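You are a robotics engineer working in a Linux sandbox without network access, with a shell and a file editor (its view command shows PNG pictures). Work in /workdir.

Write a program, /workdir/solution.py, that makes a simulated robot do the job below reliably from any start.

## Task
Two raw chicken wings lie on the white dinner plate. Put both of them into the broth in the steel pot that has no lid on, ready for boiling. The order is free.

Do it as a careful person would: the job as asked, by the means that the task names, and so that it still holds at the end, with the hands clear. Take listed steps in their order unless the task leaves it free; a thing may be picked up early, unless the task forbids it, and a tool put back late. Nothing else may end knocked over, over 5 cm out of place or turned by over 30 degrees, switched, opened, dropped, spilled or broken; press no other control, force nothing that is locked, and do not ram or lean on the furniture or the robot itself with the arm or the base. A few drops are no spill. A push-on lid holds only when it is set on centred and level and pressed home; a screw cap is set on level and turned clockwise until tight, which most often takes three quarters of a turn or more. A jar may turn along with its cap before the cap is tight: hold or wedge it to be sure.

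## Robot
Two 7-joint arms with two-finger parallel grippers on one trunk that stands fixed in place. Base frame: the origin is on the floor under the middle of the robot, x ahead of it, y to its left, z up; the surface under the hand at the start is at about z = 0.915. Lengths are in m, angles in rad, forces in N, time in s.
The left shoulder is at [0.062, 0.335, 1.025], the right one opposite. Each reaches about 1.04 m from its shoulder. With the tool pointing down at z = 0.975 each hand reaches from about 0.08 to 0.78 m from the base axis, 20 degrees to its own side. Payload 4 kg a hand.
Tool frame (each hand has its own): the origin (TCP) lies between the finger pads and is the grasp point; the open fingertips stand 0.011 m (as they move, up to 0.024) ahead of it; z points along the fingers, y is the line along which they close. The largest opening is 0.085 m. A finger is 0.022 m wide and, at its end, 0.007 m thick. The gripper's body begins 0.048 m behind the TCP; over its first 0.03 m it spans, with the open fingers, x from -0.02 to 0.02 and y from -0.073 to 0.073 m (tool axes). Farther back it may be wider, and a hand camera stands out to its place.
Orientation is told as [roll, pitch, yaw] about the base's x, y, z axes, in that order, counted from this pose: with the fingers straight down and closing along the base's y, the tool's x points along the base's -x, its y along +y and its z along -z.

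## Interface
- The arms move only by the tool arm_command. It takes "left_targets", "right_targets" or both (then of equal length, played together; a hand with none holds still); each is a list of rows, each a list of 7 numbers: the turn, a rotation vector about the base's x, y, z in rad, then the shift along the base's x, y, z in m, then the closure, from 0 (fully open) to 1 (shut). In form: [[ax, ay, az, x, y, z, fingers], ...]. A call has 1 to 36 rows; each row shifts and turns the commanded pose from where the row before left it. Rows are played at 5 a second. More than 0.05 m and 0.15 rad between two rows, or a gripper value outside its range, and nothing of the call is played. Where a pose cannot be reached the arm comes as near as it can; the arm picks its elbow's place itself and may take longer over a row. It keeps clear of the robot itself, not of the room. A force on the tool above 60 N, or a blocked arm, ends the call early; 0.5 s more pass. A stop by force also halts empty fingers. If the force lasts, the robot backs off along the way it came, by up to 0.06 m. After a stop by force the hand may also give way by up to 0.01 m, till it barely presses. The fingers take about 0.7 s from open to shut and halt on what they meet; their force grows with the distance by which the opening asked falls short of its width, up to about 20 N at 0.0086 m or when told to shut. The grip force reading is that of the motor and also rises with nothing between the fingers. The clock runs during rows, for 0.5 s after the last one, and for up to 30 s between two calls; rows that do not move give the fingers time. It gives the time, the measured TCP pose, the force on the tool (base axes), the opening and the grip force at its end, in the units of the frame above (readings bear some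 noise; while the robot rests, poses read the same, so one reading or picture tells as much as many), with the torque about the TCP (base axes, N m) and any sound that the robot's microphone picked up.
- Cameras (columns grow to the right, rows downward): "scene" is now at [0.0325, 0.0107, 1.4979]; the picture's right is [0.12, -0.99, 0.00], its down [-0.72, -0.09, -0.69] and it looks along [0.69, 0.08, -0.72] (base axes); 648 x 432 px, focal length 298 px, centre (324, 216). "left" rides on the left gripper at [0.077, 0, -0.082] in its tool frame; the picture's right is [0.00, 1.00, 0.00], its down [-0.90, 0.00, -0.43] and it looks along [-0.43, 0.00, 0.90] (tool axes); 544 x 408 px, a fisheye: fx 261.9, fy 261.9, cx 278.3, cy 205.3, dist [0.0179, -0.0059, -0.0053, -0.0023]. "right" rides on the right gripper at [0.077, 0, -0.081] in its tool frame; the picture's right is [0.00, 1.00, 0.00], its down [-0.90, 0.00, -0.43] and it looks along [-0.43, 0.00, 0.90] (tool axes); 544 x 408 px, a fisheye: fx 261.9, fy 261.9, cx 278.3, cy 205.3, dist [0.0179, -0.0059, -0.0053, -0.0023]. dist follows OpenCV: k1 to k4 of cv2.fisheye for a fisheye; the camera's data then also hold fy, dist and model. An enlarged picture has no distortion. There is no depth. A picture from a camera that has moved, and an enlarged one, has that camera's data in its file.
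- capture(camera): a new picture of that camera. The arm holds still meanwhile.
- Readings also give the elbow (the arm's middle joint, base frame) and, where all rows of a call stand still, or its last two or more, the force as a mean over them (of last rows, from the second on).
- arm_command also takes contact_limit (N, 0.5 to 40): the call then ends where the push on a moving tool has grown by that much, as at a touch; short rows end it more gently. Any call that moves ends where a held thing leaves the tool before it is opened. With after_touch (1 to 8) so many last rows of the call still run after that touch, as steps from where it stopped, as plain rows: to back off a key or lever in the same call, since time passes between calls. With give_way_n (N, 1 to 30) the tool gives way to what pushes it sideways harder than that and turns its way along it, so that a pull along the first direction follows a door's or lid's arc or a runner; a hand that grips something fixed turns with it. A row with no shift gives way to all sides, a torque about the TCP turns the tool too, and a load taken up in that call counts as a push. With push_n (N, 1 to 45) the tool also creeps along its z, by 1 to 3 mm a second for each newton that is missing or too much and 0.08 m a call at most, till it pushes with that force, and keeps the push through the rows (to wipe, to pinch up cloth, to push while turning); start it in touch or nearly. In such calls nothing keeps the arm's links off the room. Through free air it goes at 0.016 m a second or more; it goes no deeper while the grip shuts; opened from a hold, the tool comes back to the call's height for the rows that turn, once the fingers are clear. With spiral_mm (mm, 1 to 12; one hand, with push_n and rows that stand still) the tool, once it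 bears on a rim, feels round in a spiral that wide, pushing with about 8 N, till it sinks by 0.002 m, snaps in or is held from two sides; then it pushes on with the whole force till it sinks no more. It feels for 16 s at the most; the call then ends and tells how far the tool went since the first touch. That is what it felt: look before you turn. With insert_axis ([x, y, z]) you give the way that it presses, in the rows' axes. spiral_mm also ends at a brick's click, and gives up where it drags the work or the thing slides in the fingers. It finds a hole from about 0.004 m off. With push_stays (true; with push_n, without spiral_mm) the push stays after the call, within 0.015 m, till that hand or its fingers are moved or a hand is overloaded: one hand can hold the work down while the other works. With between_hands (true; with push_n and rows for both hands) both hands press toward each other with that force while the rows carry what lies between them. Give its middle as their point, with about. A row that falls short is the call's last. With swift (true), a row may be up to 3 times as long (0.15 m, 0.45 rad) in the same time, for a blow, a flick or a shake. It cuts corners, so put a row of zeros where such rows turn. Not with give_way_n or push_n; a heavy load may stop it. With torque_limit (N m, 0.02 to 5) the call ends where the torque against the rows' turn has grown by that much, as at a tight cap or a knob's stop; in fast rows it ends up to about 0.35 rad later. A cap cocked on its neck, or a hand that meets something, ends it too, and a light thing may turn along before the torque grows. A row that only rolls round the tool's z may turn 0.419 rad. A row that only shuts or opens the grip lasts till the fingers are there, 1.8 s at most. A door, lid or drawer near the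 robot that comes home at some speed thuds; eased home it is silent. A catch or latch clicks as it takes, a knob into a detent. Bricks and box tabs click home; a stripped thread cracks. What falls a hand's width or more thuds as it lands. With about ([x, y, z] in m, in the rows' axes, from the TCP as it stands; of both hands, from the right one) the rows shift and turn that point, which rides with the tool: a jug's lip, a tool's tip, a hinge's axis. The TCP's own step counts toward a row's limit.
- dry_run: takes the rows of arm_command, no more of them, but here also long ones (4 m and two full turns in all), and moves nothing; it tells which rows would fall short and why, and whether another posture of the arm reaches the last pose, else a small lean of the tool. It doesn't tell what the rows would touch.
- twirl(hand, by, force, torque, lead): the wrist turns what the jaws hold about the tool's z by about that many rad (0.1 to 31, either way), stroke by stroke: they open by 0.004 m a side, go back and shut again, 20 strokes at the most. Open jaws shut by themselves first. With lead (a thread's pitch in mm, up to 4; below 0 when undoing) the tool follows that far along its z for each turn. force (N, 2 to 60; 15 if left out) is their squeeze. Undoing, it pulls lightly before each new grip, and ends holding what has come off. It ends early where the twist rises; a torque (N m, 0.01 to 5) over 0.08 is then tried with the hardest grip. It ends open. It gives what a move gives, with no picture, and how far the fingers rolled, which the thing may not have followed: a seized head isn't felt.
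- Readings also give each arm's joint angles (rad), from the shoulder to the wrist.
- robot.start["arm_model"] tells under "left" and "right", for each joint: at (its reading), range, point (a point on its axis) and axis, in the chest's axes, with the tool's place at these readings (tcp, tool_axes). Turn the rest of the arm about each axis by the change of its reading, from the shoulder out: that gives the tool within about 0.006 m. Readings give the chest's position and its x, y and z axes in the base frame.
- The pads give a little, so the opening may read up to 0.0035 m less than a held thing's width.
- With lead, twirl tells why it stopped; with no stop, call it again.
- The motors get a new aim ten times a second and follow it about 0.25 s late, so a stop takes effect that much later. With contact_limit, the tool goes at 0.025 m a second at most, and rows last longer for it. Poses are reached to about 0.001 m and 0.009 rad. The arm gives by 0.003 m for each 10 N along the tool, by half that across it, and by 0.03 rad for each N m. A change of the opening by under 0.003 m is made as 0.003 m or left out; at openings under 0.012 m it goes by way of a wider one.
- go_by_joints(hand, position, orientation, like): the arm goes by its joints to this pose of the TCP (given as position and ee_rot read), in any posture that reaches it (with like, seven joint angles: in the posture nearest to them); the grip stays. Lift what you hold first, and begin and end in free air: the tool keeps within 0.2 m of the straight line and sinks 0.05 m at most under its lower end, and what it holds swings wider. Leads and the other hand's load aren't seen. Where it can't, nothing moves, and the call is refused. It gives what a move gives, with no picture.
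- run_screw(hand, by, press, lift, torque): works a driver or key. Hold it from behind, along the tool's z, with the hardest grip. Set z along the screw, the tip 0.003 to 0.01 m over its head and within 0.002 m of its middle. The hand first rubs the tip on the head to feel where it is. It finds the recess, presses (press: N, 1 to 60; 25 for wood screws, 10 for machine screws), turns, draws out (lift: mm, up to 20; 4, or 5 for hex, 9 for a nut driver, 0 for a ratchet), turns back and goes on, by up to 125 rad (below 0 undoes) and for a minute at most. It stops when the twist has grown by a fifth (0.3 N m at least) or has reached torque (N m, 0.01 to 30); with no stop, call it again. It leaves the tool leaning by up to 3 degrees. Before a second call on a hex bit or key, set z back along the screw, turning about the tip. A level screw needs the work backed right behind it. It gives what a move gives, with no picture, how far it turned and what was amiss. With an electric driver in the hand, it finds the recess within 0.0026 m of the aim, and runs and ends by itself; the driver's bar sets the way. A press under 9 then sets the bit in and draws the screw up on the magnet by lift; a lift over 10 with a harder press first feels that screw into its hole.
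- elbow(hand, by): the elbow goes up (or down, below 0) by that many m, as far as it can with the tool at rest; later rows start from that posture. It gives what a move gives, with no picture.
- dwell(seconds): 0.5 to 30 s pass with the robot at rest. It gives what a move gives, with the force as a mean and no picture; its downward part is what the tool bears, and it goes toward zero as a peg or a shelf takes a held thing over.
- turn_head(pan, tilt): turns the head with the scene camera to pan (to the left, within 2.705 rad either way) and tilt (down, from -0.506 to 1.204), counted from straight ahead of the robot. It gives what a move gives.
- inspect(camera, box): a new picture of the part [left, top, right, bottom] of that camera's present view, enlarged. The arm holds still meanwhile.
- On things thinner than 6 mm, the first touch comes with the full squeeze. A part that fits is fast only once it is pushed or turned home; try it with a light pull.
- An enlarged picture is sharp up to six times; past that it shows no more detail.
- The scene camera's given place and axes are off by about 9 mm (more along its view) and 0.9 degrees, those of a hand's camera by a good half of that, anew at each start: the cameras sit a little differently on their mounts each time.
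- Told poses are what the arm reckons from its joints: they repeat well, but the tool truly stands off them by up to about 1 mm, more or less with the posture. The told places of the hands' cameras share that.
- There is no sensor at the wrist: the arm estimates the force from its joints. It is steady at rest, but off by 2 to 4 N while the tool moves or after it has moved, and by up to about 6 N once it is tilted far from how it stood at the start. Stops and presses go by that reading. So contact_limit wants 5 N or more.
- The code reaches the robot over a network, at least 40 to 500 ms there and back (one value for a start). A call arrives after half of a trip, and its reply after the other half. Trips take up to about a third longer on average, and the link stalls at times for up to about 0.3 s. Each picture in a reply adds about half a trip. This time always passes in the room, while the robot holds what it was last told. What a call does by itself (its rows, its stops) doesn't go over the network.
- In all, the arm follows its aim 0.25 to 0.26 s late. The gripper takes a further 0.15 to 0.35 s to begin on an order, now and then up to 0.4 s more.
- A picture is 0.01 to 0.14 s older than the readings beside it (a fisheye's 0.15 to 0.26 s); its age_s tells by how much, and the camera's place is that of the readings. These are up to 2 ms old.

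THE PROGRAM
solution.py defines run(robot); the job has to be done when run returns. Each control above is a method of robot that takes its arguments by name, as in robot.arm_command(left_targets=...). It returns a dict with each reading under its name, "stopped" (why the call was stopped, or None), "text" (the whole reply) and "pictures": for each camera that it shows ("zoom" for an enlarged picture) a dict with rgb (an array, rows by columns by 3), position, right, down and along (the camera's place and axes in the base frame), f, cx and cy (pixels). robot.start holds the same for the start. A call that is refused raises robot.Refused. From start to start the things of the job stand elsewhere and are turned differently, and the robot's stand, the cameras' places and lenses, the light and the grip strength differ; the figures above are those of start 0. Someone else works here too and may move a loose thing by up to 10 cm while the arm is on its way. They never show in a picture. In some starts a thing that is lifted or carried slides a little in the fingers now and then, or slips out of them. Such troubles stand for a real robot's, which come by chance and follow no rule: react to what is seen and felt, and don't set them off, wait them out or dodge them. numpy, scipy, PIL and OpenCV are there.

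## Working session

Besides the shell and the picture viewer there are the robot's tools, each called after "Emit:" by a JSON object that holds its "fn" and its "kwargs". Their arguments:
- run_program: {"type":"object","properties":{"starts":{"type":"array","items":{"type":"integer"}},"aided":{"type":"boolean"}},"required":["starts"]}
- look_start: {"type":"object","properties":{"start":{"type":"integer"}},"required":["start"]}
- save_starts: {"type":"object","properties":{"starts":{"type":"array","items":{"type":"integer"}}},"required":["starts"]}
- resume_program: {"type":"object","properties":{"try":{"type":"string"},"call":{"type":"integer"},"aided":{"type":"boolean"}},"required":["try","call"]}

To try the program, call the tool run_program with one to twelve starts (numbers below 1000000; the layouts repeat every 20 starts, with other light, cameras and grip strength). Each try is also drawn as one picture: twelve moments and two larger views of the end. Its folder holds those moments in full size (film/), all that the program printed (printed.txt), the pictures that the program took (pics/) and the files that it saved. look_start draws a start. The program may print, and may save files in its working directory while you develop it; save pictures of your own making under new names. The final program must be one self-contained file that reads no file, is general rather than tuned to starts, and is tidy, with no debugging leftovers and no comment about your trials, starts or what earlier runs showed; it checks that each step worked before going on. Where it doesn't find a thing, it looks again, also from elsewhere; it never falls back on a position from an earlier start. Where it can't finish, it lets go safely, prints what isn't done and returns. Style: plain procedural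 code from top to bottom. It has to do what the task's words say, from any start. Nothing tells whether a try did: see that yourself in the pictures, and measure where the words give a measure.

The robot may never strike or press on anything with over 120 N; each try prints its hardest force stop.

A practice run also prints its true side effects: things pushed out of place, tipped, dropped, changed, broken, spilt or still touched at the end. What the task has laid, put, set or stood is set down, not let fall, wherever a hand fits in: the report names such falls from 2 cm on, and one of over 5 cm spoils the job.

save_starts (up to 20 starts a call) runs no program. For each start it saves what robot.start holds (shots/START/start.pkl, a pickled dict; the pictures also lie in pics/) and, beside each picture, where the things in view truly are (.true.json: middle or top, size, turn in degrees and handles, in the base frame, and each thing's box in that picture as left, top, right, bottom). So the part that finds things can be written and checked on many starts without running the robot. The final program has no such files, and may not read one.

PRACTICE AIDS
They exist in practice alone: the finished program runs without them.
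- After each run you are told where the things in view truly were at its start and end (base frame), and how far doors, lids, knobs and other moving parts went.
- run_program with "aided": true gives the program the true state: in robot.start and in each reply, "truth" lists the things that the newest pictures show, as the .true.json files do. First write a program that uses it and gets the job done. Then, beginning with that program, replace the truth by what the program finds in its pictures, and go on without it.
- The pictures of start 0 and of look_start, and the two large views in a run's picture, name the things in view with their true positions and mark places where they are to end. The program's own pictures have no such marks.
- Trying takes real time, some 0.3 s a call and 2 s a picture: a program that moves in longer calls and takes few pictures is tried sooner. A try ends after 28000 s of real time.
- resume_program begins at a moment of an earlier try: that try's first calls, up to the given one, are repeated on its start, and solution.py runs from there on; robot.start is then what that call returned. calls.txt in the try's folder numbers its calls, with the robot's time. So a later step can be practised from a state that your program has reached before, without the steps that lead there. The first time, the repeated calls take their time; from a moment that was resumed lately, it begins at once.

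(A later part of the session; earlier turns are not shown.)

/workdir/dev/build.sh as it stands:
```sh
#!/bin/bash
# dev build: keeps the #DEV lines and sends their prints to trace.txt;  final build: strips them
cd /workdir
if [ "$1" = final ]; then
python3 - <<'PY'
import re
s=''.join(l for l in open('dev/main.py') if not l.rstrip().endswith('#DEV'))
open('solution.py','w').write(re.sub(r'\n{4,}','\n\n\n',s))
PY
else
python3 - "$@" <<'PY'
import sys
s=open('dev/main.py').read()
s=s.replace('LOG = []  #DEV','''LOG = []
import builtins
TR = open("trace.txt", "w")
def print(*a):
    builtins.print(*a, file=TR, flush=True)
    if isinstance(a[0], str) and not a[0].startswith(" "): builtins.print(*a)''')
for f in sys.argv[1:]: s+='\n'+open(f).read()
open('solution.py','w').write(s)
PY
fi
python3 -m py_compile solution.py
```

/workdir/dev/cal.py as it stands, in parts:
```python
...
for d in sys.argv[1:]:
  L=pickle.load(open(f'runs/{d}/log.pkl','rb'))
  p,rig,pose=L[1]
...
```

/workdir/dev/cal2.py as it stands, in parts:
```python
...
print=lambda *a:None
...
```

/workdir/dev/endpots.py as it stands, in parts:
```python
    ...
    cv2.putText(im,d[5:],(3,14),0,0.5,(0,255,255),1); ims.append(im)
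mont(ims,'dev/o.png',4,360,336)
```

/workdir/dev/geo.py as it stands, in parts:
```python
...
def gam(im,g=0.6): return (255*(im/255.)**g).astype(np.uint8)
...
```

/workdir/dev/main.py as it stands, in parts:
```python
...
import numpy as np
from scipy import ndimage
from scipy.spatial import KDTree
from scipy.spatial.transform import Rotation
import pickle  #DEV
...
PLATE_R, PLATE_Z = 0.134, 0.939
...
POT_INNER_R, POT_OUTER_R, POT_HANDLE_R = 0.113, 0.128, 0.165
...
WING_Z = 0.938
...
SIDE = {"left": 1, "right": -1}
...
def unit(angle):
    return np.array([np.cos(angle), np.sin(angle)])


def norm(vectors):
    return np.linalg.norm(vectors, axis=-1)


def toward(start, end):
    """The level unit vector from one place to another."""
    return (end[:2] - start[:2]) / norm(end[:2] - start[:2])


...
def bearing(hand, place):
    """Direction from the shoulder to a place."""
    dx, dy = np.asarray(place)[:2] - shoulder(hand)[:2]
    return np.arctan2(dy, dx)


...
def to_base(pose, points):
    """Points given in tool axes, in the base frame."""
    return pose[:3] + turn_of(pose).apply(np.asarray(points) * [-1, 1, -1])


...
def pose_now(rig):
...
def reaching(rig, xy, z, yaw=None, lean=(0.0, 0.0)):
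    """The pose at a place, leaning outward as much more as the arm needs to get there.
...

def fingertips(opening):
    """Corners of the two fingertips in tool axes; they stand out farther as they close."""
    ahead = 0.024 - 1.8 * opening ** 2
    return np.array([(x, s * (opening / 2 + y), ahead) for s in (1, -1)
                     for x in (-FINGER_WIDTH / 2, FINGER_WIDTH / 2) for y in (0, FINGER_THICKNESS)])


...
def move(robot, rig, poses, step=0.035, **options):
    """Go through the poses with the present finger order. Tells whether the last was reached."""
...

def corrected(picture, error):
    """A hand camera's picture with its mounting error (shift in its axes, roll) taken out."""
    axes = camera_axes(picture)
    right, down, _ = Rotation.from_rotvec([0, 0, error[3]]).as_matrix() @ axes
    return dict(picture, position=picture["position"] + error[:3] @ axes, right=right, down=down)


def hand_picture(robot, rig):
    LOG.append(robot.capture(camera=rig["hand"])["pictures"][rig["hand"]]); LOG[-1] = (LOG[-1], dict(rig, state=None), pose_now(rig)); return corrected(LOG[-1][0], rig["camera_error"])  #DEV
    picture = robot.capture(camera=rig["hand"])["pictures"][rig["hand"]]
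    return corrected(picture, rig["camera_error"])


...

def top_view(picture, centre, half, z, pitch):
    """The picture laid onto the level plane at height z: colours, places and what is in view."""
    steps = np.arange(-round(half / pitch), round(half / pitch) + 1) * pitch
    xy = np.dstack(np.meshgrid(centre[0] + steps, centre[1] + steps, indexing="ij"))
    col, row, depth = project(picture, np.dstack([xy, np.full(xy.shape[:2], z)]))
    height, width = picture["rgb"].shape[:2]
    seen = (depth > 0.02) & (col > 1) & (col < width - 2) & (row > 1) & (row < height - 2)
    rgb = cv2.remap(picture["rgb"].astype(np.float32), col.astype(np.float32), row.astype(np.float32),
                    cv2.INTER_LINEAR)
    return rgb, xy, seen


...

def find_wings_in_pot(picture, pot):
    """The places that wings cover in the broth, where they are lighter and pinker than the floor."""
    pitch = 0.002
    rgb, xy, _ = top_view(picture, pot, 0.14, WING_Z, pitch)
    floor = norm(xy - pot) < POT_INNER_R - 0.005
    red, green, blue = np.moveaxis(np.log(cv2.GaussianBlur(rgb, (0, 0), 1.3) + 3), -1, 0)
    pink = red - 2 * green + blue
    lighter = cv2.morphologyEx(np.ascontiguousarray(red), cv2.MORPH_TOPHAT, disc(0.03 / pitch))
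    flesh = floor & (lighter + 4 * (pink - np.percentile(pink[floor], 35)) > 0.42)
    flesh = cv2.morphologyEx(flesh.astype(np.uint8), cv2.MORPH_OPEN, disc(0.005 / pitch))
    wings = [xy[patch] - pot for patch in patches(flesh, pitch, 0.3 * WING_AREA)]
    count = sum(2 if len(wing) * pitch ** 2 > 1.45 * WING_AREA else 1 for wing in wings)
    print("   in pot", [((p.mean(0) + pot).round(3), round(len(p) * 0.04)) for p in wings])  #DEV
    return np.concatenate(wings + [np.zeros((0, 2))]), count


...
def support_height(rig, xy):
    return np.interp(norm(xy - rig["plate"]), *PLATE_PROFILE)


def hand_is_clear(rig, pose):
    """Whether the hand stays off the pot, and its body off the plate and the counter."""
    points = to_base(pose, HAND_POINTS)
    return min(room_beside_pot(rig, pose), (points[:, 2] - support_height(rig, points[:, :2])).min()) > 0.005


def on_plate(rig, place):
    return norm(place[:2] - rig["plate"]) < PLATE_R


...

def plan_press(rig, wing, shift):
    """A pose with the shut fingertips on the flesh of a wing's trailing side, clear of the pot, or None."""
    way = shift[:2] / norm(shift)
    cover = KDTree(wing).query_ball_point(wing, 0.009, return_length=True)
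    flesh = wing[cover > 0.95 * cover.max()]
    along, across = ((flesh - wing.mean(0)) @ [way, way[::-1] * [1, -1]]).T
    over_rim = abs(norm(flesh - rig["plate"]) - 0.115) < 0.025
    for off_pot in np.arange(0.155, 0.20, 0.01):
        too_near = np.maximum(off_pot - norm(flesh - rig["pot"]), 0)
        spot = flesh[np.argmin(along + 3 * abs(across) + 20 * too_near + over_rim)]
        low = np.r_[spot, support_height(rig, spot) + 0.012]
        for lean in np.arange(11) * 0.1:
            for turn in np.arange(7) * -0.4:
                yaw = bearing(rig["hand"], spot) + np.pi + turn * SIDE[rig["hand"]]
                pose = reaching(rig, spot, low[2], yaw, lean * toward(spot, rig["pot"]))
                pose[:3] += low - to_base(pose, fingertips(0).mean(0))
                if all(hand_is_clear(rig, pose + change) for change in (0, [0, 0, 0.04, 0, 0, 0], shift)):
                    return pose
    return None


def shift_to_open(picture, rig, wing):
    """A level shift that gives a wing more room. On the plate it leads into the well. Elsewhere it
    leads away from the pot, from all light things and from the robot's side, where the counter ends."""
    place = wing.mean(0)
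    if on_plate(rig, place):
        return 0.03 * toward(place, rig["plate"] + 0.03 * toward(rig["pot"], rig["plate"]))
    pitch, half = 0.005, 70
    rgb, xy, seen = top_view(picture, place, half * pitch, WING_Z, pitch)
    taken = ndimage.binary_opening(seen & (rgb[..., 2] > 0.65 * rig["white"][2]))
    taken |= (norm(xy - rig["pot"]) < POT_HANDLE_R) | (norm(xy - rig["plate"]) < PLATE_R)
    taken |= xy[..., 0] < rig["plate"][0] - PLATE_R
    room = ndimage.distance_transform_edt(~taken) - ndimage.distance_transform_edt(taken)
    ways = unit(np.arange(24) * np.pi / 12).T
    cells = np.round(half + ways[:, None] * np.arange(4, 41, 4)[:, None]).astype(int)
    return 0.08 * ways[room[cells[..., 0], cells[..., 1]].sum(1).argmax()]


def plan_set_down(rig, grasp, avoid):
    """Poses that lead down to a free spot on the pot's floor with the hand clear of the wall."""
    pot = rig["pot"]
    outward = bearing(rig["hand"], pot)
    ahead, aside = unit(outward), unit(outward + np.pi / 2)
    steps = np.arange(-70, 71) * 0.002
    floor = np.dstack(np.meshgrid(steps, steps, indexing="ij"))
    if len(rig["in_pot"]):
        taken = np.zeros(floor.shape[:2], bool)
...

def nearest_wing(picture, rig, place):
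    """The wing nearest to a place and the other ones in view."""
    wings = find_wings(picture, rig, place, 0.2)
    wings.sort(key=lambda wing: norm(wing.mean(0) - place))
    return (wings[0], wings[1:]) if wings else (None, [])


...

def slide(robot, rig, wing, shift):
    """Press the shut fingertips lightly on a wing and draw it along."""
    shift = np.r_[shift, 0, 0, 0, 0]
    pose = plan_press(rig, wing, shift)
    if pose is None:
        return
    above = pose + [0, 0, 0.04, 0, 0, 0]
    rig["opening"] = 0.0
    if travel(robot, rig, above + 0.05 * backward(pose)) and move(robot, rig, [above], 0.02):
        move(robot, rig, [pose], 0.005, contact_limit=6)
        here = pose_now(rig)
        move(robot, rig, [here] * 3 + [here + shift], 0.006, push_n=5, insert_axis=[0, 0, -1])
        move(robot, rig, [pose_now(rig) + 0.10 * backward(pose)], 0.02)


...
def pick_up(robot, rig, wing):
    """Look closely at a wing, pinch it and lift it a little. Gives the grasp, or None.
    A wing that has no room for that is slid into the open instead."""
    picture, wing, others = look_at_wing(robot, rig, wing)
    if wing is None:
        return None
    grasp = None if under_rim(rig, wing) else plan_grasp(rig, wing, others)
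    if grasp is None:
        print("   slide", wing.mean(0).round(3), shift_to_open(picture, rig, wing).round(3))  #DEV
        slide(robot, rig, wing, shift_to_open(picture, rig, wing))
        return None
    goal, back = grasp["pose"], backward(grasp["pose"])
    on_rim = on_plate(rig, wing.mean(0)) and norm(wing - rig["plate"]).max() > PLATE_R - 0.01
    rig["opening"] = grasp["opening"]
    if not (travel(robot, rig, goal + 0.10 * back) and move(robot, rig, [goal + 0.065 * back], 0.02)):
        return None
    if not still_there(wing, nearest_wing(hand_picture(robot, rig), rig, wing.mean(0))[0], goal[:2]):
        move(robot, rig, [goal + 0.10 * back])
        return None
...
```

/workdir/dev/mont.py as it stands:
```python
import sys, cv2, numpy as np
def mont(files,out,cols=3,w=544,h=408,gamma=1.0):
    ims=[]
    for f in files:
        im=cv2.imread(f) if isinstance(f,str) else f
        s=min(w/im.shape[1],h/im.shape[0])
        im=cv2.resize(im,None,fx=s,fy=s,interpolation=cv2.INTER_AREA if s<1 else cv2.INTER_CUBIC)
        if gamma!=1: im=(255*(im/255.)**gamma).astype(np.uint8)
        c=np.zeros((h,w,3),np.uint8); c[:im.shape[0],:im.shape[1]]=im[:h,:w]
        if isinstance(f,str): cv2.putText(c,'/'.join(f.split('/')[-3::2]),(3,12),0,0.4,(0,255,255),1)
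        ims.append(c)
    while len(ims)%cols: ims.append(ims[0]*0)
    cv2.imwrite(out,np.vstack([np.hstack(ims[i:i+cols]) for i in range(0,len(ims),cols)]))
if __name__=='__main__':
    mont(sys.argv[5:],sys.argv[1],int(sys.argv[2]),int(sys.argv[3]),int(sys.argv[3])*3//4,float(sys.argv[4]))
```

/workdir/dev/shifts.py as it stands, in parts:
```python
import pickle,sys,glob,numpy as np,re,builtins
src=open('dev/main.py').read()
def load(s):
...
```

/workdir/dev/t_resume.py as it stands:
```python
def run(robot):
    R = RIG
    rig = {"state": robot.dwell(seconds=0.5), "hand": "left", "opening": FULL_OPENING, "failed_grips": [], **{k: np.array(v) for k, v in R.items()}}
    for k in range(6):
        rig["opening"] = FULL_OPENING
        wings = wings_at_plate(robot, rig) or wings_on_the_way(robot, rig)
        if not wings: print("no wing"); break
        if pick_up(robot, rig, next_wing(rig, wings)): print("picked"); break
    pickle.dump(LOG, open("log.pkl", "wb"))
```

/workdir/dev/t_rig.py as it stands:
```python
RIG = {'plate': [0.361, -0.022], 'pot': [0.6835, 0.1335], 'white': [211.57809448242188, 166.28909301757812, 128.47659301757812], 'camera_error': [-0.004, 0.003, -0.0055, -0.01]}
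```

```bash
cd /workdir && python3 dev/summ.py 025 | cut -c1-1100; for s in 102 105; do echo; awk '/   slide/{f=1} f' runs/025_start$s/trace.txt | grep -v "ring" | cut -c1-200 | sed -n 1,22p; done
```

```text
025_start101 293.3 pot[] g(0.328,-0.1)>(0.327,-0.101) TEST drop at 0.46 [ 0.476 -0.033 1.2 ] heard', 'thud')] pot[] g(0.417,-0.114)>(0.415,-0.115) touch0.95 pot[40]  slide [ 0.501 -0.003] [-0.04 0.069] touch0.959 g(0.46,0.053)>(0.46,0.052)>(0.457,0.053)>(0.458,0.051)>(0.463,0.054)>(0.482,0.067) TEST drop at 0.39 [0.526 0.046 1.2 ] pot[38]  slide [0.417 0.042] [0. 0.08] touch0.972 g(0.436,0.132) touch0.95 pot[58, 40] Both win
025_start102 429.4 pot[] g(0.326,-0.049)>(0.324,-0.051) TEST drop at 0.54 [0.501 0.028 1.201] heard', 'thud')] pot[] g(0.414,-0.067)>(0.415,-0.065) touch0.949 pot[40] g(0.491,0.075)  slide [0.521 0.075] [-0.057 0.057] g(0.49,0.075)  slide [0.52 0.076] [-0.057 0.057] touch0.951  slide [0.521 0.077] [-0.057 0.057]  slide [0.52 0.078] [-0.057 0.057]  slide [0.52 0.076] [-0.057 0.057]  slide [0.521 0.079] [-0.057 0.057]  slide [0.521 0.08 ] [-0.057 0.057] touch0.953  slide [0.521 0.082] [-0.057 0.057]  slide [0.521 0.081] [-0.057 0.057]  slide [0.521 0.08 ] [-0.057 0.057]  slide [0.522 0.082] [-0.057 0.057]  slide [0.522 0.08 ] [-0.057 0.057]  slide [0.522 0.081] [-0.057 0.057]  slide [0.523 0.08 ] [-0.057 0.057] Not done
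025_start103 328.8 pot[] g(0.325,0.001)>(0.323,0.003) TEST drop at 0.47 [0.477 0.069 1.2 ] heard', 'thud')] pot[] g(0.414,-0.017)>(0.415,-0.013) touch0.95 pot[49]  slide [0.54 0.067] [-0.057 0.057] touch0.953 g(0.504,0.055)  slide [0.525 0.061] [-0.04 0.069] touch0.958 g(0.483,0.14) SLIP t193.2 [0.458, 0.131, 1.004] g(0.455,0.15) slide t222.1 z0.965 (0.0536, 10.6)->(0.0524, 8.2) SLIP t224.7 [0.45, 0.151, 0.965] g(0.475,0.154) TEST drop at 0.57 [0.558 0.144 1.199] heard', 'thud')] pot[50] g(0.419,0.186) touch0.95 pot[100] Both win
025_start104 403.4 pot[] g(0.327,-0.102)>(0.326,-0.103) TEST drop at 0.47 [ 0.478 -0.032 1.199] heard', 'thud')] pot[] g(0.416,-0.119)>(0.414,-0.119) touch0.95 pot[50]  slide [ 0.546 -0.043] [-0.057 0.057] g(0.503,-0.029)  slide [ 0.529 -0.019] [-0.057 0.057] touch0.959 g(0.503,-0.028)  slide [ 0.527 -0.02 ] [-0.057 0.057] touch0.958 g(0.505,-0.034)  slide [ 0.53 -0.022] [-0.057 0.057] touch0.954 g(0.504,-0.032)  slide [ 0.53 -0.021] [-0.057 0.057] touch0.957 g(0.506,-0.033)  slide [ 0.531 -0.019] [-0.057 0.057] touch0.952 g(0.505,-0.032)  slide [ 0.53 -0.023] [-0.057 0.057] touch0.959 g(0.506,-0.034)  slide [ 0.53 -0.024] [-0.057 0.057] touch0.96 g(0.507,-0.039)  slide [ 0.532 -0.025] [-0.057 0.057] touch0.955 g(0.508,-0.039)  slide [ 0.533 -0.027] [-0.057 0.057] touch0.954 g(0.508,-0.041)  slide [ 0.533 -0.027] [-0.057 0.057] touch0.954 g(0.508,-0.04)  slide [ 0.532 -0.026] [-0.057 0.057] touch0.955 g(0.507,-0.037)  slide [ 0.532 -0.024] [-0.057 0.057] touch0.954 g(0.507,-0.04)  slide [ 0.533 -0.024] [-0.057 0.057] touch0.954 Not done
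025_start105 167.6 pot[] g(0.324,-0.047)>(0.325,-0.046) TEST drop at 0.53 [0.496 0.028 1.2 ] heard', 'thud')] pot[] g(0.411,-0.067)>(0.413,-0.066) touch0.95 pot[40] Not done
025_start106 403.9 pot[] g(0.326,0.)>(0.325,0.) TEST drop at 0.45 [0.47 0.063 1.199] heard', 'thud')] pot[] g(0.415,-0.02)>(0.416,-0.023) touch0.95 pot[40]  slide [0.503 0.038] [-0.04 0.069] touch0.958  slide [0.534 0.079] [-0.057 0.057] touch0.963  slide [0.538 0.066] [-0.057 0.057] touch0.958 g(0.527,0.02)  slide [0.548 0.042] [-0.057 0.057] touch0.958  slide [0.543 0.058] [-0.057 0.057]  slide [0.534 0.081] [-0.057 0.057] touch0.954  slide [0.535 0.084] [-0.057 0.057] touch0.953  slide [0.534 0.085] [-0.057 0.057] touch0.953  slide [0.535 0.086] [-0.057 0.057] touch0.953  slide [0.534 0.086] [-0.057 0.057] touch0.953  slide [0.534 0.088] [-0.057 0.057]  slide [0.534 0.088] [-0.057 0.057] touch0.953  slide [0.534 0.088] [-0.057 0.057] touch0.953  slide [0.534 0.09 ] [-0.057 0.057] touch0.953 Not done
025_start107 155.8 pot[] g(0.327,-0.103)>(0.326,-0.101) TEST drop at 0.55 [ 0.504 -0.019 1.2 ] heard', 'thud')] pot[] g(0.414,-0.118)>(0.416,-0.115) touch0.95 pot[42] Not done
025_start108 234.4 pot[] g(0.326,-0.053)>(0.325,-0.056) TEST drop at 0.5 [0.488 0.018 1.2 ] heard', 'thud')] pot[] g(0.417,-0.068)>(0.414,-0.07) touch0.952 pot[43]  slide [0.492 0.024] [-0.04 0.069] touch0.957 g(0.467,0.112) TEST drop at 0.46 [0.551 0.104 1.199] heard', 'thud')] pot[43] g(0.35,0.211)>(0.363,0.2) touch0.952 pot[44, 52] Both win

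   slide [0.521 0.075] [-0.057  0.057]
107.7 move [0.467 0.062 1.026 0.206 0.598 0.043] [-0.9, 0.5, -1.3] 0.0 0.0 16.6  
109.0 move [0.495 0.065 0.987 0.206 0.597 0.043] [-1.7, 0.5, -0.5] 0.0 0.0 16.0  
111.2 move [0.495 0.064 0.95  0.213 0.602 0.045] [-0.9, -0.7, 5.0] 0.0 0.0 13.1  
115.2 move [0.44  0.118 0.94  0.215 0.608 0.042] [2.8, -4.0, 4.9] 0.0 0.0 16.6  
116.9 move [0.382 0.116 1.019 0.21  0.599 0.047] [-1.2, 0.1, -2.4] 0.0 0.0 16.6  
121.1 move [ 0.339 -0.039  1.15   2.22  -0.006  0.   ] [-0.6, 0.3, -0.8] 0.085 0.0847 0.1  
   blob [0.521 0.07 ] 42 True True True [-0.74, 0.29, 0.25]
122.8 move [0.412 0.065 1.101 2.488 0.351 0.022] [-2.2, 1.0, -2.4] 0.085 0.0847 0.0  
   blob [0.52  0.076] 37 True True True [-0.7, 0.3, 0.26]
   grasp 3.21 [0.49  0.075 0.939 0.175 0.394 0.069] 0.075 0.084
   slide [0.52  0.076] [-0.057  0.057]
130.4 move [0.465 0.064 1.028 0.217 0.6   0.046] [0.0, 0.0, -1.8] 0.0 0.0 14.6  
131.6 move [0.495 0.067 0.986 0.21  0.597 0.043] [-0.6, -0.1, -1.7] 0.0 0.0 14.0  
134.2 move [0.494 0.065 0.951 0.21  0.598 0.041] [-1.2, 1.2, 1.0] 0.0 0.0 13.3 stopped in row 8 (left hand): the force on the tool changed by as much as was asked; the commanded pose now li 
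138.3 move [0.439 0.12  0.94  0.209 0.606 0.036] [1.7, -2.5, 3.5] 0.0 0.0 13.9  
139.9 move [0.382 0.118 1.019 0.21  0.598 0.041] [-0.7, -0.4, -1.5] 0.0 0.0 14.1  
144.2 move [ 0.338 -0.038  1.15   2.22   0.     0.003] [-0.5, 0.7, -1.6] 0.085 0.0853 0.1  
   blob [0.521 0.072] 42 True True True [-0.7, 0.29, 0.26]
145.9 move [0.411 0.067 1.101 2.494 0.346 0.011] [-1.2, -0.1, -1.1] 0.085 0.0853 0.0  
   blob [0.521 0.077] 36 True True True [-0.76, 0.3, 0.26]
   slide [0.521 0.077] [-0.057  0.057]
```

```bash
cd /workdir && python3 - <<'EOF'
import pickle,sys,glob,numpy as np,re,cv2,time
sys.path.insert(0,'dev')
from mont import mont
from geo import gam
def load(f):
    g={'print':lambda *a:None}; exec(open(f).read(),g); return g
A=load('dev/main.py'); ims=[]
for s in (102,104,106):
    L=pickle.load(open(f'runs/025_start{s}/log.pkl','rb'))
    idx=[i for i,l in enumerate(L) if abs(l[2][2]-1.1)<0.005]
    for i in idx[:3]+idx[-1:]:
        p,rig,pose=L[i]
        pic=A['corrected'](p,rig['camera_error'])
        w,_=A['nearest_wing'](pic,rig,rig['plate']+[0.13,0.1])
        rgb,xy,_=A['top_view'](pic,w.mean(0),0.13,0.938,0.001)
        im=gam(rgb.astype(np.uint8)[...,::-1].copy(),0.7)
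        sh=np.r_[A['shift_to_open'](pic,rig,w),0,0,0,0]; q=A['plan_press'](rig,w,sh)
        if q is not None:
            a=A['to_base'](q,A['fingertips'](0).mean(0))[:2]
            px=lambda v:tuple(np.round((v-w.mean(0))*1000+130).astype(int)[::-1].tolist())
            cv2.circle(im,px(a),4,(0,255,0),-1); cv2.line(im,px(a),px(a+sh[:2]),(0,255,0),1)
        im=im[::-1,::-1].copy(); cv2.putText(im,f'{s} {i}',(3,14),0,0.45,(0,255,255),1); ims.append(im)
for s in (105,107):
    L=pickle.load(open(f'runs/025_start{s}/log.pkl','rb'))
    for i in (14,15):
        p,rig,pose=L[i]
        im=gam(p['rgb'][...,::-1].copy(),0.7); cv2.putText(im,f'{s} {i}',(3,24),0,0.8,(0,255,255),2); ims.append(im)
mont(ims,'dev/o.png',4,330,300)
EOF
grep -n "blob" runs/025_start105/trace.txt | tail -8; grep -n "blob" runs/025_start107/trace.txt | tail -8; tail -5 runs/025_start105/trace.txt | cut -c1-250
```

```text
133:   blob [ 0.533 -0.027] 27 True True True [-0.34, 0.29, 0.2]
136:   blob [ 0.551 -0.023] 33 False True True [-0.49, 0.25, 0.16]
139:   blob [ 0.533 -0.027] 27 True True True [-0.34, 0.3, 0.2]
142:   blob [ 0.551 -0.023] 34 False True True [-0.47, 0.25, 0.16]
145:   blob [ 0.533 -0.027] 27 True True True [-0.33, 0.3, 0.2]
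148:   blob [ 0.55  -0.022] 33 False True True [-0.5, 0.26, 0.16]
151:   blob [ 0.533 -0.028] 27 True True True [-0.34, 0.29, 0.2]
154:   blob [ 0.551 -0.023] 33 False True True [-0.58, 0.26, 0.17]
138:   blob [ 0.533 -0.075] 31 True True True [-0.3, 0.27, 0.22]
141:   blob [ 0.552 -0.073] 33 False True True [-0.56, 0.28, 0.16]
144:   blob [ 0.532 -0.076] 31 True True True [-0.31, 0.28, 0.22]
147:   blob [ 0.55  -0.073] 34 False True True [-0.44, 0.27, 0.15]
150:   blob [ 0.534 -0.077] 31 True True True [-0.29, 0.27, 0.23]
153:   blob [ 0.55  -0.072] 32 False True True [-0.57, 0.28, 0.16]
156:   blob [ 0.533 -0.077] 31 True True True [-0.3, 0.27, 0.22]
159:   blob [ 0.55  -0.073] 33 False True True [-0.58, 0.28, 0.16]
163.0 move [ 0.446 -0.094  1.1    2.314  0.274  0.213] [1.0, 1.2, -0.1] 0.085 0.0853 0.1  
   plate ring 0.8 [ 0.36  -0.069] [150. 119.  93.]
   blob [ 0.551 -0.023] 33 False True True [-0.58, 0.26, 0.17]
167.6 move [ 0.38   0.331  1.201  3.138  0.007 -0.002] [0.1, -0.4, 0.6] 0.085 0.0853 0.1  
Not done: only 1 of the two wings could be seen in the broth.
```

View /workdir/dev/o.png

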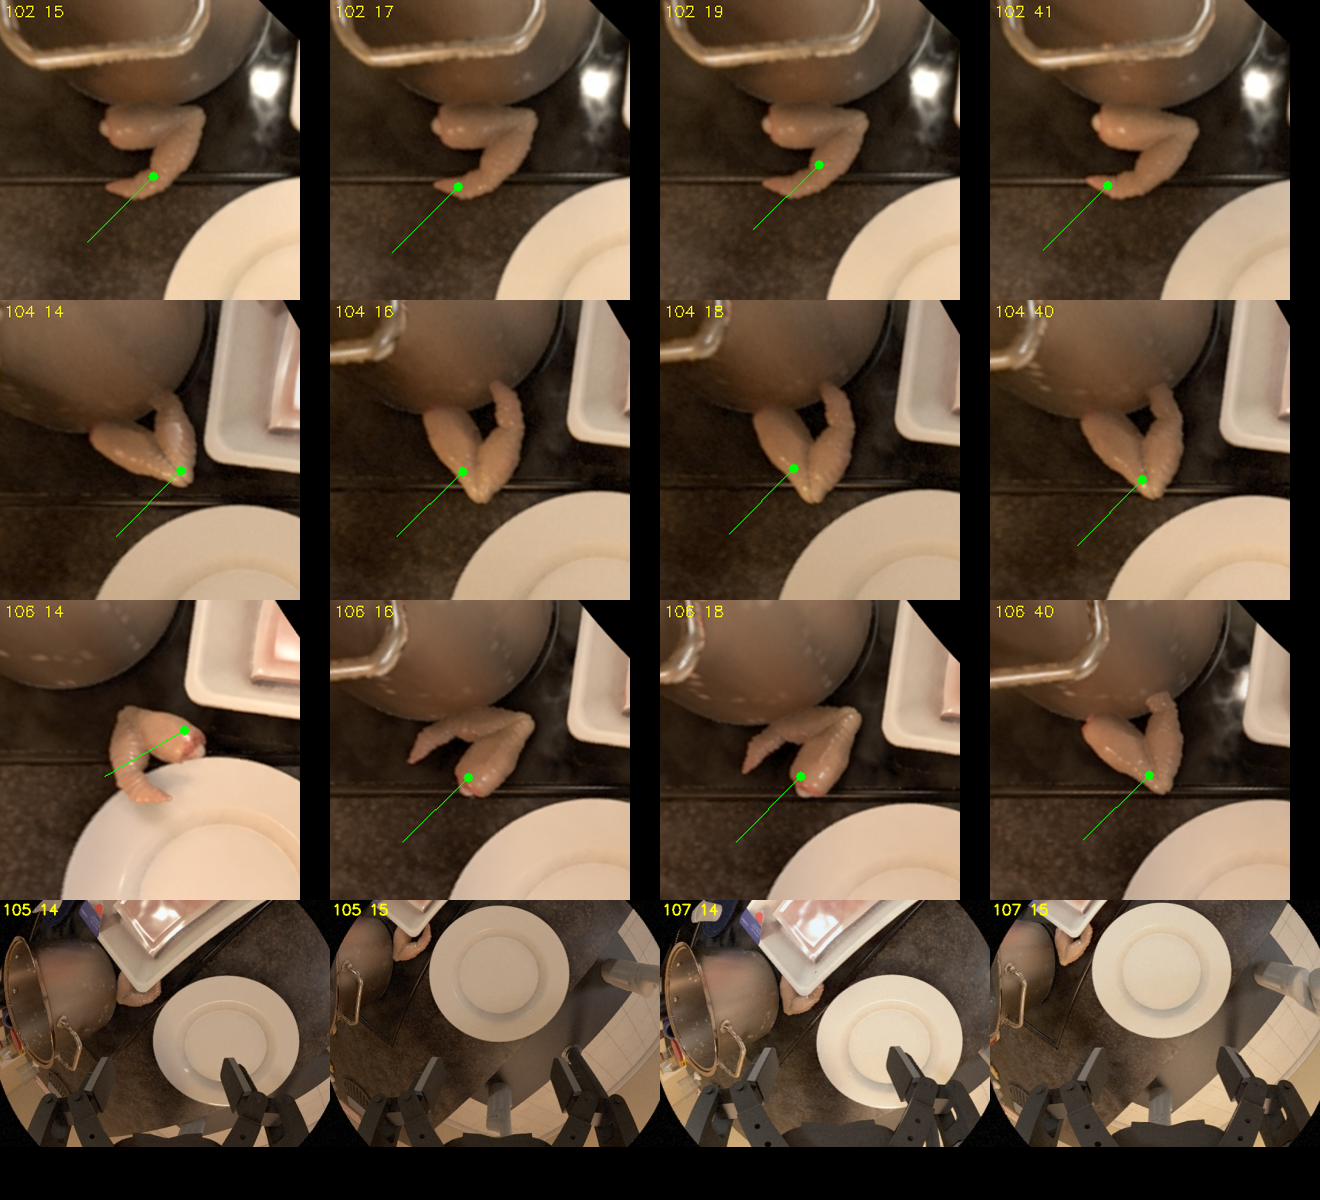

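```bash
cd /workdir && cat dev/res.sh; cat dev/t_res.py 2>/dev/null; for s in 102 104 106 105; do grep -B1 -A1 "in pot" runs/025_start$s/trace.txt | sed -n 5,12p | cut -c1-100 | tail -3; awk '$2>85 && $2<105' runs/025_start$s/calls.txt | tr '\n' ';'; echo; done
```

```text
#!/bin/bash
cd /workdir
python3 - $1 <<'PY'
import pickle,sys,numpy as np
r=pickle.load(open(f'runs/{sys.argv[1]}/log.pkl','rb'))[8][1]
open('dev/t_rig.py','w').write('RIG = '+repr({k:np.round(r[k],4).tolist() for k in ('plate','pot','white','camera_error')})+'\n')
PY
dev/build.sh dev/t_rig.py dev/t_resume.py
   pot ring 0.44 [0.684 0.08 ] 0.18
   in pot [(array([0.701, 0.114]), 40)]
98.5 move [ 0.335 -0.039  1.15   2.208 -0.003 -0.002] [-1.8, 0.4, 0.5] 0.085 0.0847 0.2  
52 85.5 s arm_command;53 88.6 s arm_command;54 90.0 s arm_command;55 94.2 s arm_command;56 95.5 s arm_command;57 95.6 s capture;58 98.5 s arm_command;59 98.6 s capture;60 100.3 s arm_command;61 100.4 s capture;
   pot ring 0.51 [0.682 0.032] 0.17
   in pot [(array([ 0.658, -0.007]), 50)]
108.7 move [ 0.338 -0.09   1.15   2.157  0.006  0.004] [-0.8, 0.9, -0.2] 0.085 0.0853 0.1  
45 85.2 s arm_command;46 85.5 s capture;47 88.2 s arm_command;48 88.4 s capture;49 95.0 s arm_command;50 98.1 s arm_command;51 99.6 s arm_command;52 104.0 s arm_command;
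   pot ring 0.48 [0.681 0.129] 0.18
   in pot [(array([0.691, 0.169]), 40)]
96.8 move [ 0.334  0.011  1.149  2.279 -0.003  0.004] [0.7, -2.4, -0.9] 0.085 0.0852 0.0  
50 86.9 s arm_command;51 88.3 s arm_command;52 92.5 s arm_command;53 93.9 s arm_command;54 94.0 s capture;55 96.8 s arm_command;56 96.9 s capture;57 98.8 s arm_command;58 98.9 s capture;59 101.5 s arm_command;60 102.7 s arm_command;
   pot ring 0.47 [0.68  0.082] 0.13
   in pot [(array([0.661, 0.047]), 40)]
108.3 move [ 0.336 -0.035  1.151  2.224 -0.004 -0.   ] [1.2, 1.0, 1.1] 0.085 0.0853 0.2  
47 86.8 s arm_command;48 87.0 s capture;49 93.5 s arm_command;50 96.6 s arm_command;51 98.0 s arm_command;52 102.3 s arm_command;53 104.4 s arm_command;54 104.6 s capture;
```

```bash
cd /workdir && cat dev/t_resume.py; python3 - <<'EOF'
s=open('dev/main.py').read()
a=s.index('def plan_press'); b=s.index('def shift_to_open')
s=s[:a]+'''def plan_press(rig, wing, shift):
    """A pose with the shut fingertips just behind a wing or, without room there, on it; or None."""
    way = shift[:2] / norm(shift)
    spots = np.r_[wing, wing - 0.012 * way]
    along, across = ((spots - wing.mean(0)) @ [way, way[::-1] * [1, -1]]).T
    over_rim = abs(norm(spots - rig["plate"]) - 0.118) < 0.028
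    for off_pot in np.arange(0.155, 0.20, 0.005):
        too_near = np.maximum(off_pot - norm(spots - rig["pot"]), 0)
        spot = spots[np.argmin(along + 2 * abs(across) + 20 * too_near + over_rim)]
        low = np.r_[spot, support_height(rig, spot) + 0.009]
        for lean in np.arange(11) * 0.1:
            for turn in np.arange(7) * -0.4:
                yaw = bearing(rig["hand"], spot) + np.pi + turn * SIDE[rig["hand"]]
                pose = reaching(rig, spot, low[2], yaw, lean * toward(spot, rig["pot"]))
                pose[:3] += low - to_base(pose, fingertips(0).mean(0))
                if all(hand_is_clear(rig, pose + change) for change in (0, [0, 0, 0.04, 0, 0, 0], shift)):
                    return pose
    return None


'''+s[b:]
s=s.replace('''    cells = np.round(half + ways[:, None] * np.arange(4, 41, 4)[:, None]).astype(int)
    return 0.08 * ways[room[cells[..., 0], cells[..., 1]].sum(1).argmax()]
''','''    cells = np.round(half + ways[:, None] * np.r_[-9, 4:41:4][:, None]).astype(int)
    behind, *ahead = room[cells[..., 0], cells[..., 1]].T
    return 0.08 * ways[(sum(ahead) + 20 * np.minimum(behind, 0)).argmax()]
''')
s=s.replace('''        move(robot, rig, [pose], 0.005, contact_limit=6)
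        here = pose_now(rig)
        move(robot, rig, [here] * 3 + [here + shift], 0.006, push_n=5, insert_axis=[0, 0, -1])
''','''        if move(robot, rig, [pose], 0.005, contact_limit=6):
            move(robot, rig, [pose + shift], 0.005, contact_limit=12)
        else:
            here = pose_now(rig)
            move(robot, rig, [here] * 3 + [here + shift], 0.006, push_n=5, insert_axis=[0, 0, -1])
''')
s=s.replace('from scipy.spatial import KDTree\n','')
open('dev/main.py','w').write(s)
EOF
cat > dev/press.py <<'EOF'
import pickle,sys,glob,numpy as np,re,cv2,time
sys.path.insert(0,'dev')
from mont import mont
from geo import gam
def load(f):
    g={'print':lambda *a:None}; exec(open(f).read(),g); return g
A=load('dev/main.py'); ims=[]
for d,i in [('025_start102',15),('025_start104',14),('025_start104',16),('025_start106',14),('025_start106',16),('025_start106',40),('022_start107',21),('022_start107',33),('022_start101',17),('022_start102',32),('020_start102',15),('020_start105',16),('020_start106',14),('020_start106',20),('020_start107',18),('020_start107',20),('020_start108',21),('020_start104',14),('025_start101',14),('025_start108',14)]:
    p,rig,pose=pickle.load(open(f'runs/{d}/log.pkl','rb'))[i]
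    pic=A['corrected'](p,rig['camera_error'])
    w,_=A['nearest_wing'](pic,rig,rig['plate']+[0.13,0.1])
    if w is None: continue
    rgb,xy,_=A['top_view'](pic,w.mean(0),0.13,0.938,0.001)
    im=gam(rgb.astype(np.uint8)[...,::-1].copy(),0.7)
    sh=np.r_[A['shift_to_open'](pic,rig,w),0,0,0,0]; q=A['plan_press'](rig,w,sh)
    px=lambda v:tuple(np.round((v-w.mean(0))*1000+130).astype(int)[::-1].tolist())
    a=w.mean(0) if q is None else A['to_base'](q,A['fingertips'](0).mean(0))[:2]
    c=(0,0,255) if q is None else (0,255,0)
    cv2.circle(im,px(a),4,c,-1); cv2.line(im,px(a),px(a+sh[:2]),c,1)
    im=im[::-1,::-1].copy(); cv2.putText(im,f'{d} {i}',(3,14),0,0.45,(0,255,255),1)
    if q is not None: cv2.putText(im,f'{q[3:].round(2)}',(3,250),0,0.45,(0,255,255),1)
    ims.append(im)
mont(ims,'dev/o.png',5,261,261)
EOF
python3 dev/press.py
```

```text
def run(robot):
    R = RIG
    rig = {"state": robot.dwell(seconds=0.5), "hand": "left", "opening": FULL_OPENING, "failed_grips": [], **{k: np.array(v) for k, v in R.items()}}
    for k in range(6):
        rig["opening"] = FULL_OPENING
        wings = wings_at_plate(robot, rig) or wings_on_the_way(robot, rig)
        if not wings: print("no wing"); break
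        if pick_up(robot, rig, next_wing(rig, wings)): print("picked"); break
    pickle.dump(LOG, open("log.pkl", "wb"))
```

View /workdir/dev/o.png

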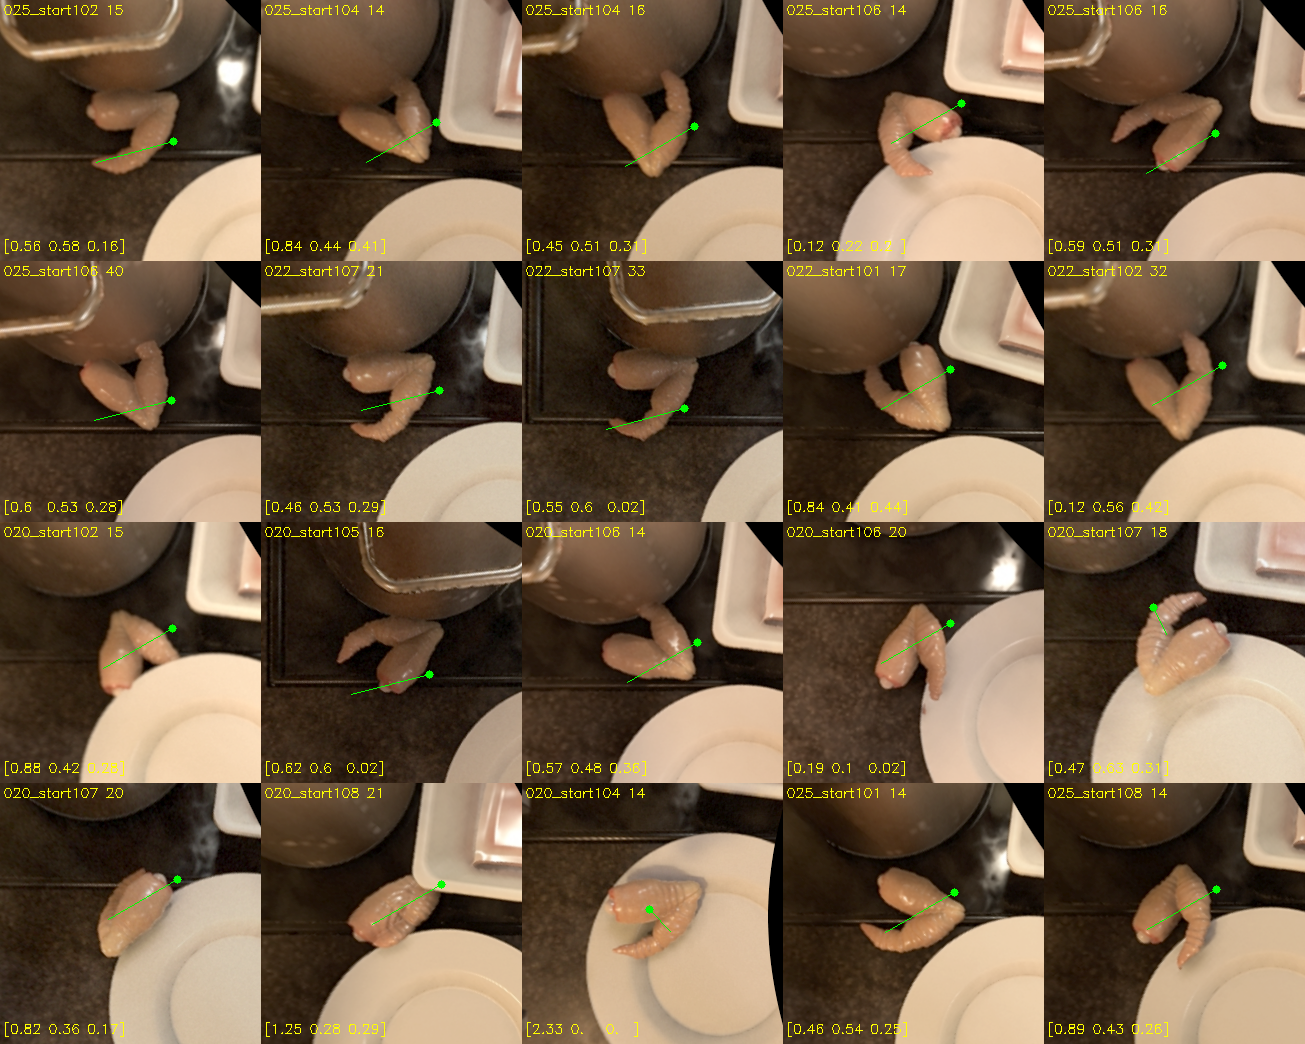

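```bash
cd /workdir && python3 - <<'EOF'
s=open('dev/main.py').read()
a=s.index('def plan_press'); b=s.index('def plan_set_down')
s=s[:a]+'''def way_to_open(rig, place, light):
    """A level shift that gives a wing more room, with room for the fingers behind it. It leads away
    from the pot, the plate, other light things and the robot's side, where the counter ends."""
    ways = unit(np.arange(24) * np.pi / 12).T
    path = place + ways * np.r_[-0.045, 0.02:0.21:0.02][:, None, None]
    room = np.min([norm(path - rig["pot"]) - POT_HANDLE_R, norm(path - rig["plate"]) - PLATE_R,
                   path[..., 0] - rig["plate"][0] + PLATE_R, light.query(path)[0] - 0.01], axis=0)
    return 0.08 * ways[np.argmax(room[1:].sum(0) + 20 * np.minimum(room[0], 0))]


def plan_slide(picture, rig, wing):
    """A pose with the shut fingertips just behind a wing (on it, if there is no room), and the shift
    that takes it into the plate's well or out into the open. The pose is None if there is none."""
    place = wing.mean(0)
    light = KDTree(find_light_things(picture, rig, place))
    if on_plate(rig, place):
        shift = 0.03 * toward(place, rig["plate"] + 0.03 * toward(rig["pot"], rig["plate"]))
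    else:
        shift = way_to_open(rig, place, light)
    way, shift = shift / norm(shift), np.r_[shift, 0, 0, 0, 0]
    spots = np.r_[wing, wing - 0.012 * way]
    along, across = ((spots - place) @ [way, way[::-1] * [1, -1]]).T
    on_a_rim = (abs(norm(spots - rig["plate"]) - 0.118) < 0.028) | (light.query(spots)[0] < 0.014)
    for off_pot in np.arange(0.155, 0.20, 0.005):
        too_near = np.maximum(off_pot - norm(spots - rig["pot"]), 0)
        spot = spots[np.argmin(along + 2 * abs(across) + 20 * too_near + on_a_rim)]
        low = np.r_[spot, support_height(rig, spot) + 0.009]
        for lean in np.arange(11) * 0.1:
            for turn in np.arange(7) * -0.4:
                yaw = bearing(rig["hand"], spot) + np.pi + turn * SIDE[rig["hand"]]
                pose = reaching(rig, spot, low[2], yaw, lean * toward(spot, rig["pot"]))
                pose[:3] += low - to_base(pose, fingertips(0).mean(0))
                if all(hand_is_clear(rig, pose + change) for change in (0, [0, 0, 0.04, 0, 0, 0], shift)):
                    return pose, shift
    return None, shift


'''+s[b:]
s=s.replace('''def find_wings_in_pot(''','''def find_light_things(picture, rig, centre):
    """The places round a centre that white things other than the plate cover, such as the meat tray."""
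    rgb, xy, seen = top_view(picture, centre, 0.35, WING_Z, 0.005)
    light = ndimage.binary_opening(seen & (rgb[..., 2] > 0.65 * rig["white"][2]), np.ones((2, 2)))
    return xy[light & (norm(xy - rig["plate"]) > PLATE_R + 0.01)]


def find_wings_in_pot(''')
s=s.replace('''def slide(robot, rig, wing, shift):
    """Press the shut fingertips lightly on a wing and draw it along."""
    shift = np.r_[shift, 0, 0, 0, 0]
    pose = plan_press(rig, wing, shift)
''','''def slide(robot, rig, picture, wing):
    """Push a wing along with the shut fingertips or, if they come down on it, draw it with a light press."""
    pose, shift = plan_slide(picture, rig, wing)
    print("   slide", wing.mean(0).round(3), shift[:2].round(3))  #DEV
''')
s=s.replace('''        print("   slide", wing.mean(0).round(3), shift_to_open(picture, rig, wing).round(3))  #DEV
        slide(robot, rig, wing, shift_to_open(picture, rig, wing))
''','''        slide(robot, rig, picture, wing)
''')
s=s.replace('from scipy import ndimage\n','from scipy import ndimage\nfrom scipy.spatial import KDTree\n')
open('dev/main.py','w').write(s)
p=open('dev/press.py').read()
p=p.replace("sh=np.r_[A['shift_to_open'](pic,rig,w),0,0,0,0]; q=A['plan_press'](rig,w,sh)","q,sh=A['plan_slide'](pic,rig,w)")
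p=p.replace("    cv2.circle(im,px(a),4","    for v in A['find_light_things'](pic,rig,w.mean(0)): cv2.circle(im,px(v),0,(255,0,0),-1)\n    cv2.circle(im,px(a),4")
open('dev/press.py','w').write(p)
from scipy.spatial import KDTree
import numpy as np
print(KDTree(np.zeros((0,2))).query(np.zeros((2,3,2))))
EOF
python3 dev/press.py
```

```text
(array([[inf, inf, inf],
       [inf, inf, inf]]), array([[0, 0, 0],
       [0, 0, 0]]))
```

View /workdir/dev/o.png

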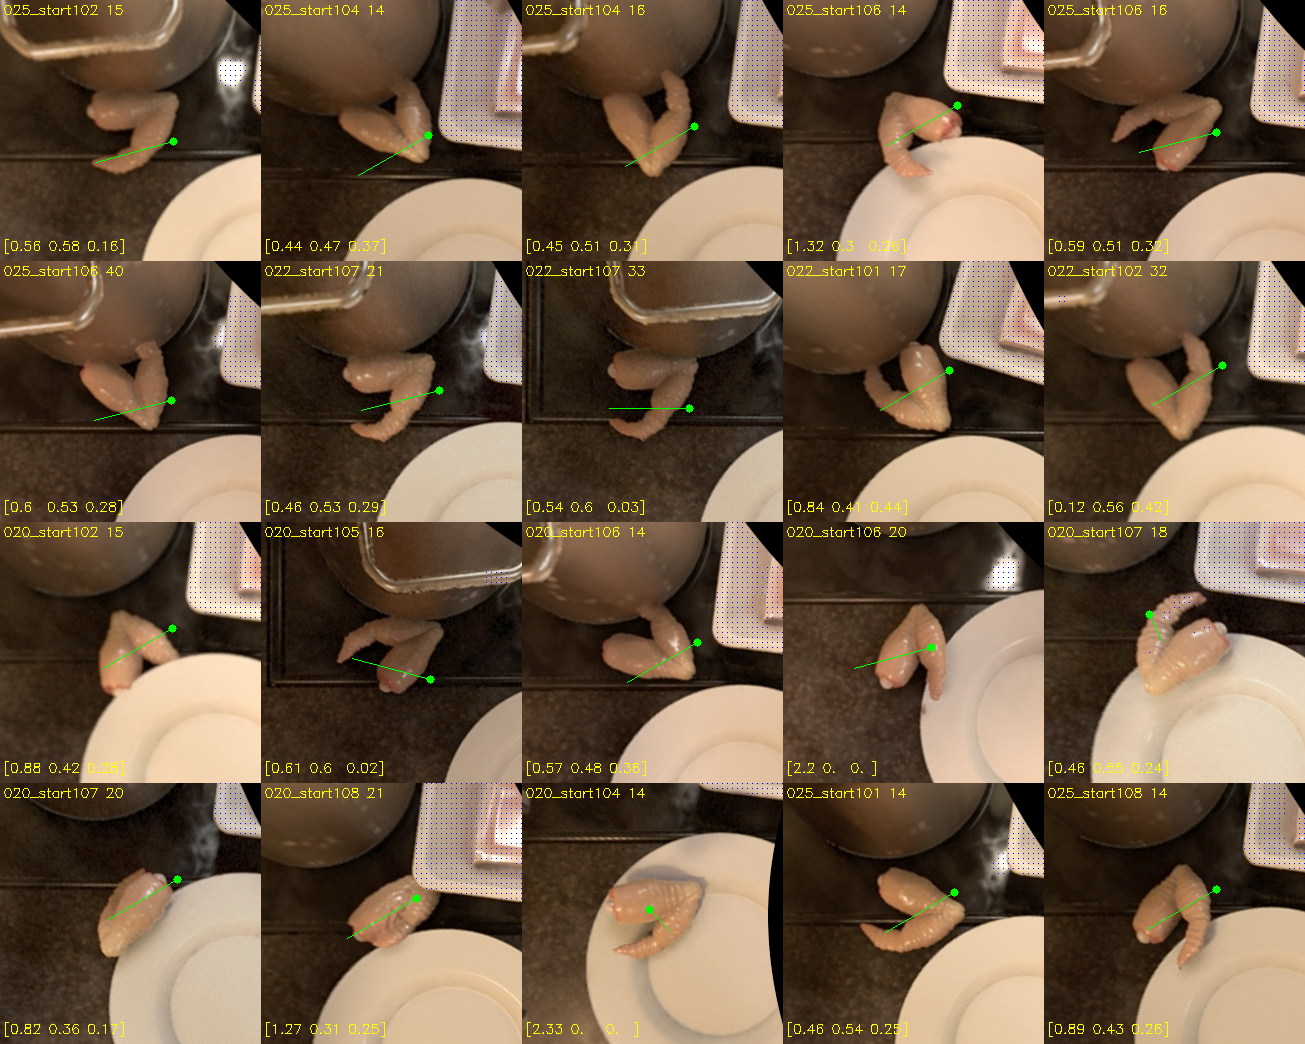

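```bash
cd /workdir && dev/res.sh 025_start102
```

```text
(no output)
```

Emit:
{"fn": "resume_program", "kwargs": {"try": "025_start102", "call": 57}}

```text
start 102: the program ran to its end; ended at 255 s after 77 calls; force stops 0; side effects: none; picture: runs/026_start102/film.png
truly, at the start (base frame, m): chicken wing middle [0.414, -0.07, 0.938]; stock pot middle [0.68, 0.083, 1.003], turned -90.0 degrees; chicken wing middle [0.317, -0.072, 0.936]; dinner plate middle [0.36, -0.07, 0.927], turned -90.0 degrees; salt canister lid middle [0.789, 0.377, 1.06], turned -28.0 degrees; red salt canister middle [0.789, 0.377, 0.989], turned -28.0 degrees
truly, at the end (base frame, m): stock pot middle [0.68, 0.083, 1.003], turned -90.0 degrees; chicken wing middle [0.751, 0.274, 0.929]; red salt canister middle [0.8, 0.387, 0.989], turned -34.0 degrees; salt canister lid middle [0.8, 0.387, 1.06], turned -34.0 degrees; blue ceramic salt pig middle [0.895, 0.391, 0.996], turned -90.0 degrees; black mixing paddle middle [0.965, 0.378, 1.073], turned -98.0 degrees; black utensil crock middle [1.013, 0.373, 0.992], turned -90.0 degrees; ginger root middle [0.82, 0.67, 0.929], turned -70.0 degrees; trivet middle [0.62, 0.69, 0.924], turned -90.0 degrees; oyster sauce bottle middle [0.94, 0.61, 1.01], turned -90.0 degrees; whisk middle [1.015, 0.411, 1.049], turned -169.0 degrees; flat grater middle [1.054, 0.382, 1.058], turned 102.0 degrees; oyster sauce cap middle [0.94, 0.61, 1.101], turned -90.0 degrees; wire skimmer middle [1.021, 0.325, 1.054], turned -168.0 degrees; left front knob middle [1.033, 0.182, 1.121], turned to 180.0 degrees (shut 180.0, open 0.0); garlic bulb middle [0.82, 0.78, 0.941], turned -90.0 degrees
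truly, parts that move: top pantry drawers pan drawer slides from 0 (shut) to 475 (open) mm: 0 at the start, 0 to 0 on the way, 0 at the end; left rear knob turns from 180 (shut) to 0 (open) degrees: 180 at the start, 180 to 180 on the way, 180 at the end; left front knob turns from 180 (shut) to 0 (open) degrees: 180 at the start, 180 to 180 on the way, 180 at the end; middle pantry drawers pan drawer slides from 0 (shut) to 475 (open) mm: 0 at the start, 0 to 0 on the way, 0 at the end; timer start button slides from 0 (shut) to 4 (open) mm: -0 at the start, -0 to -0 on the way, -0 at the end
```

```bash
cd /workdir && dev/res.sh 025_start104
```

```text
(no output)
```

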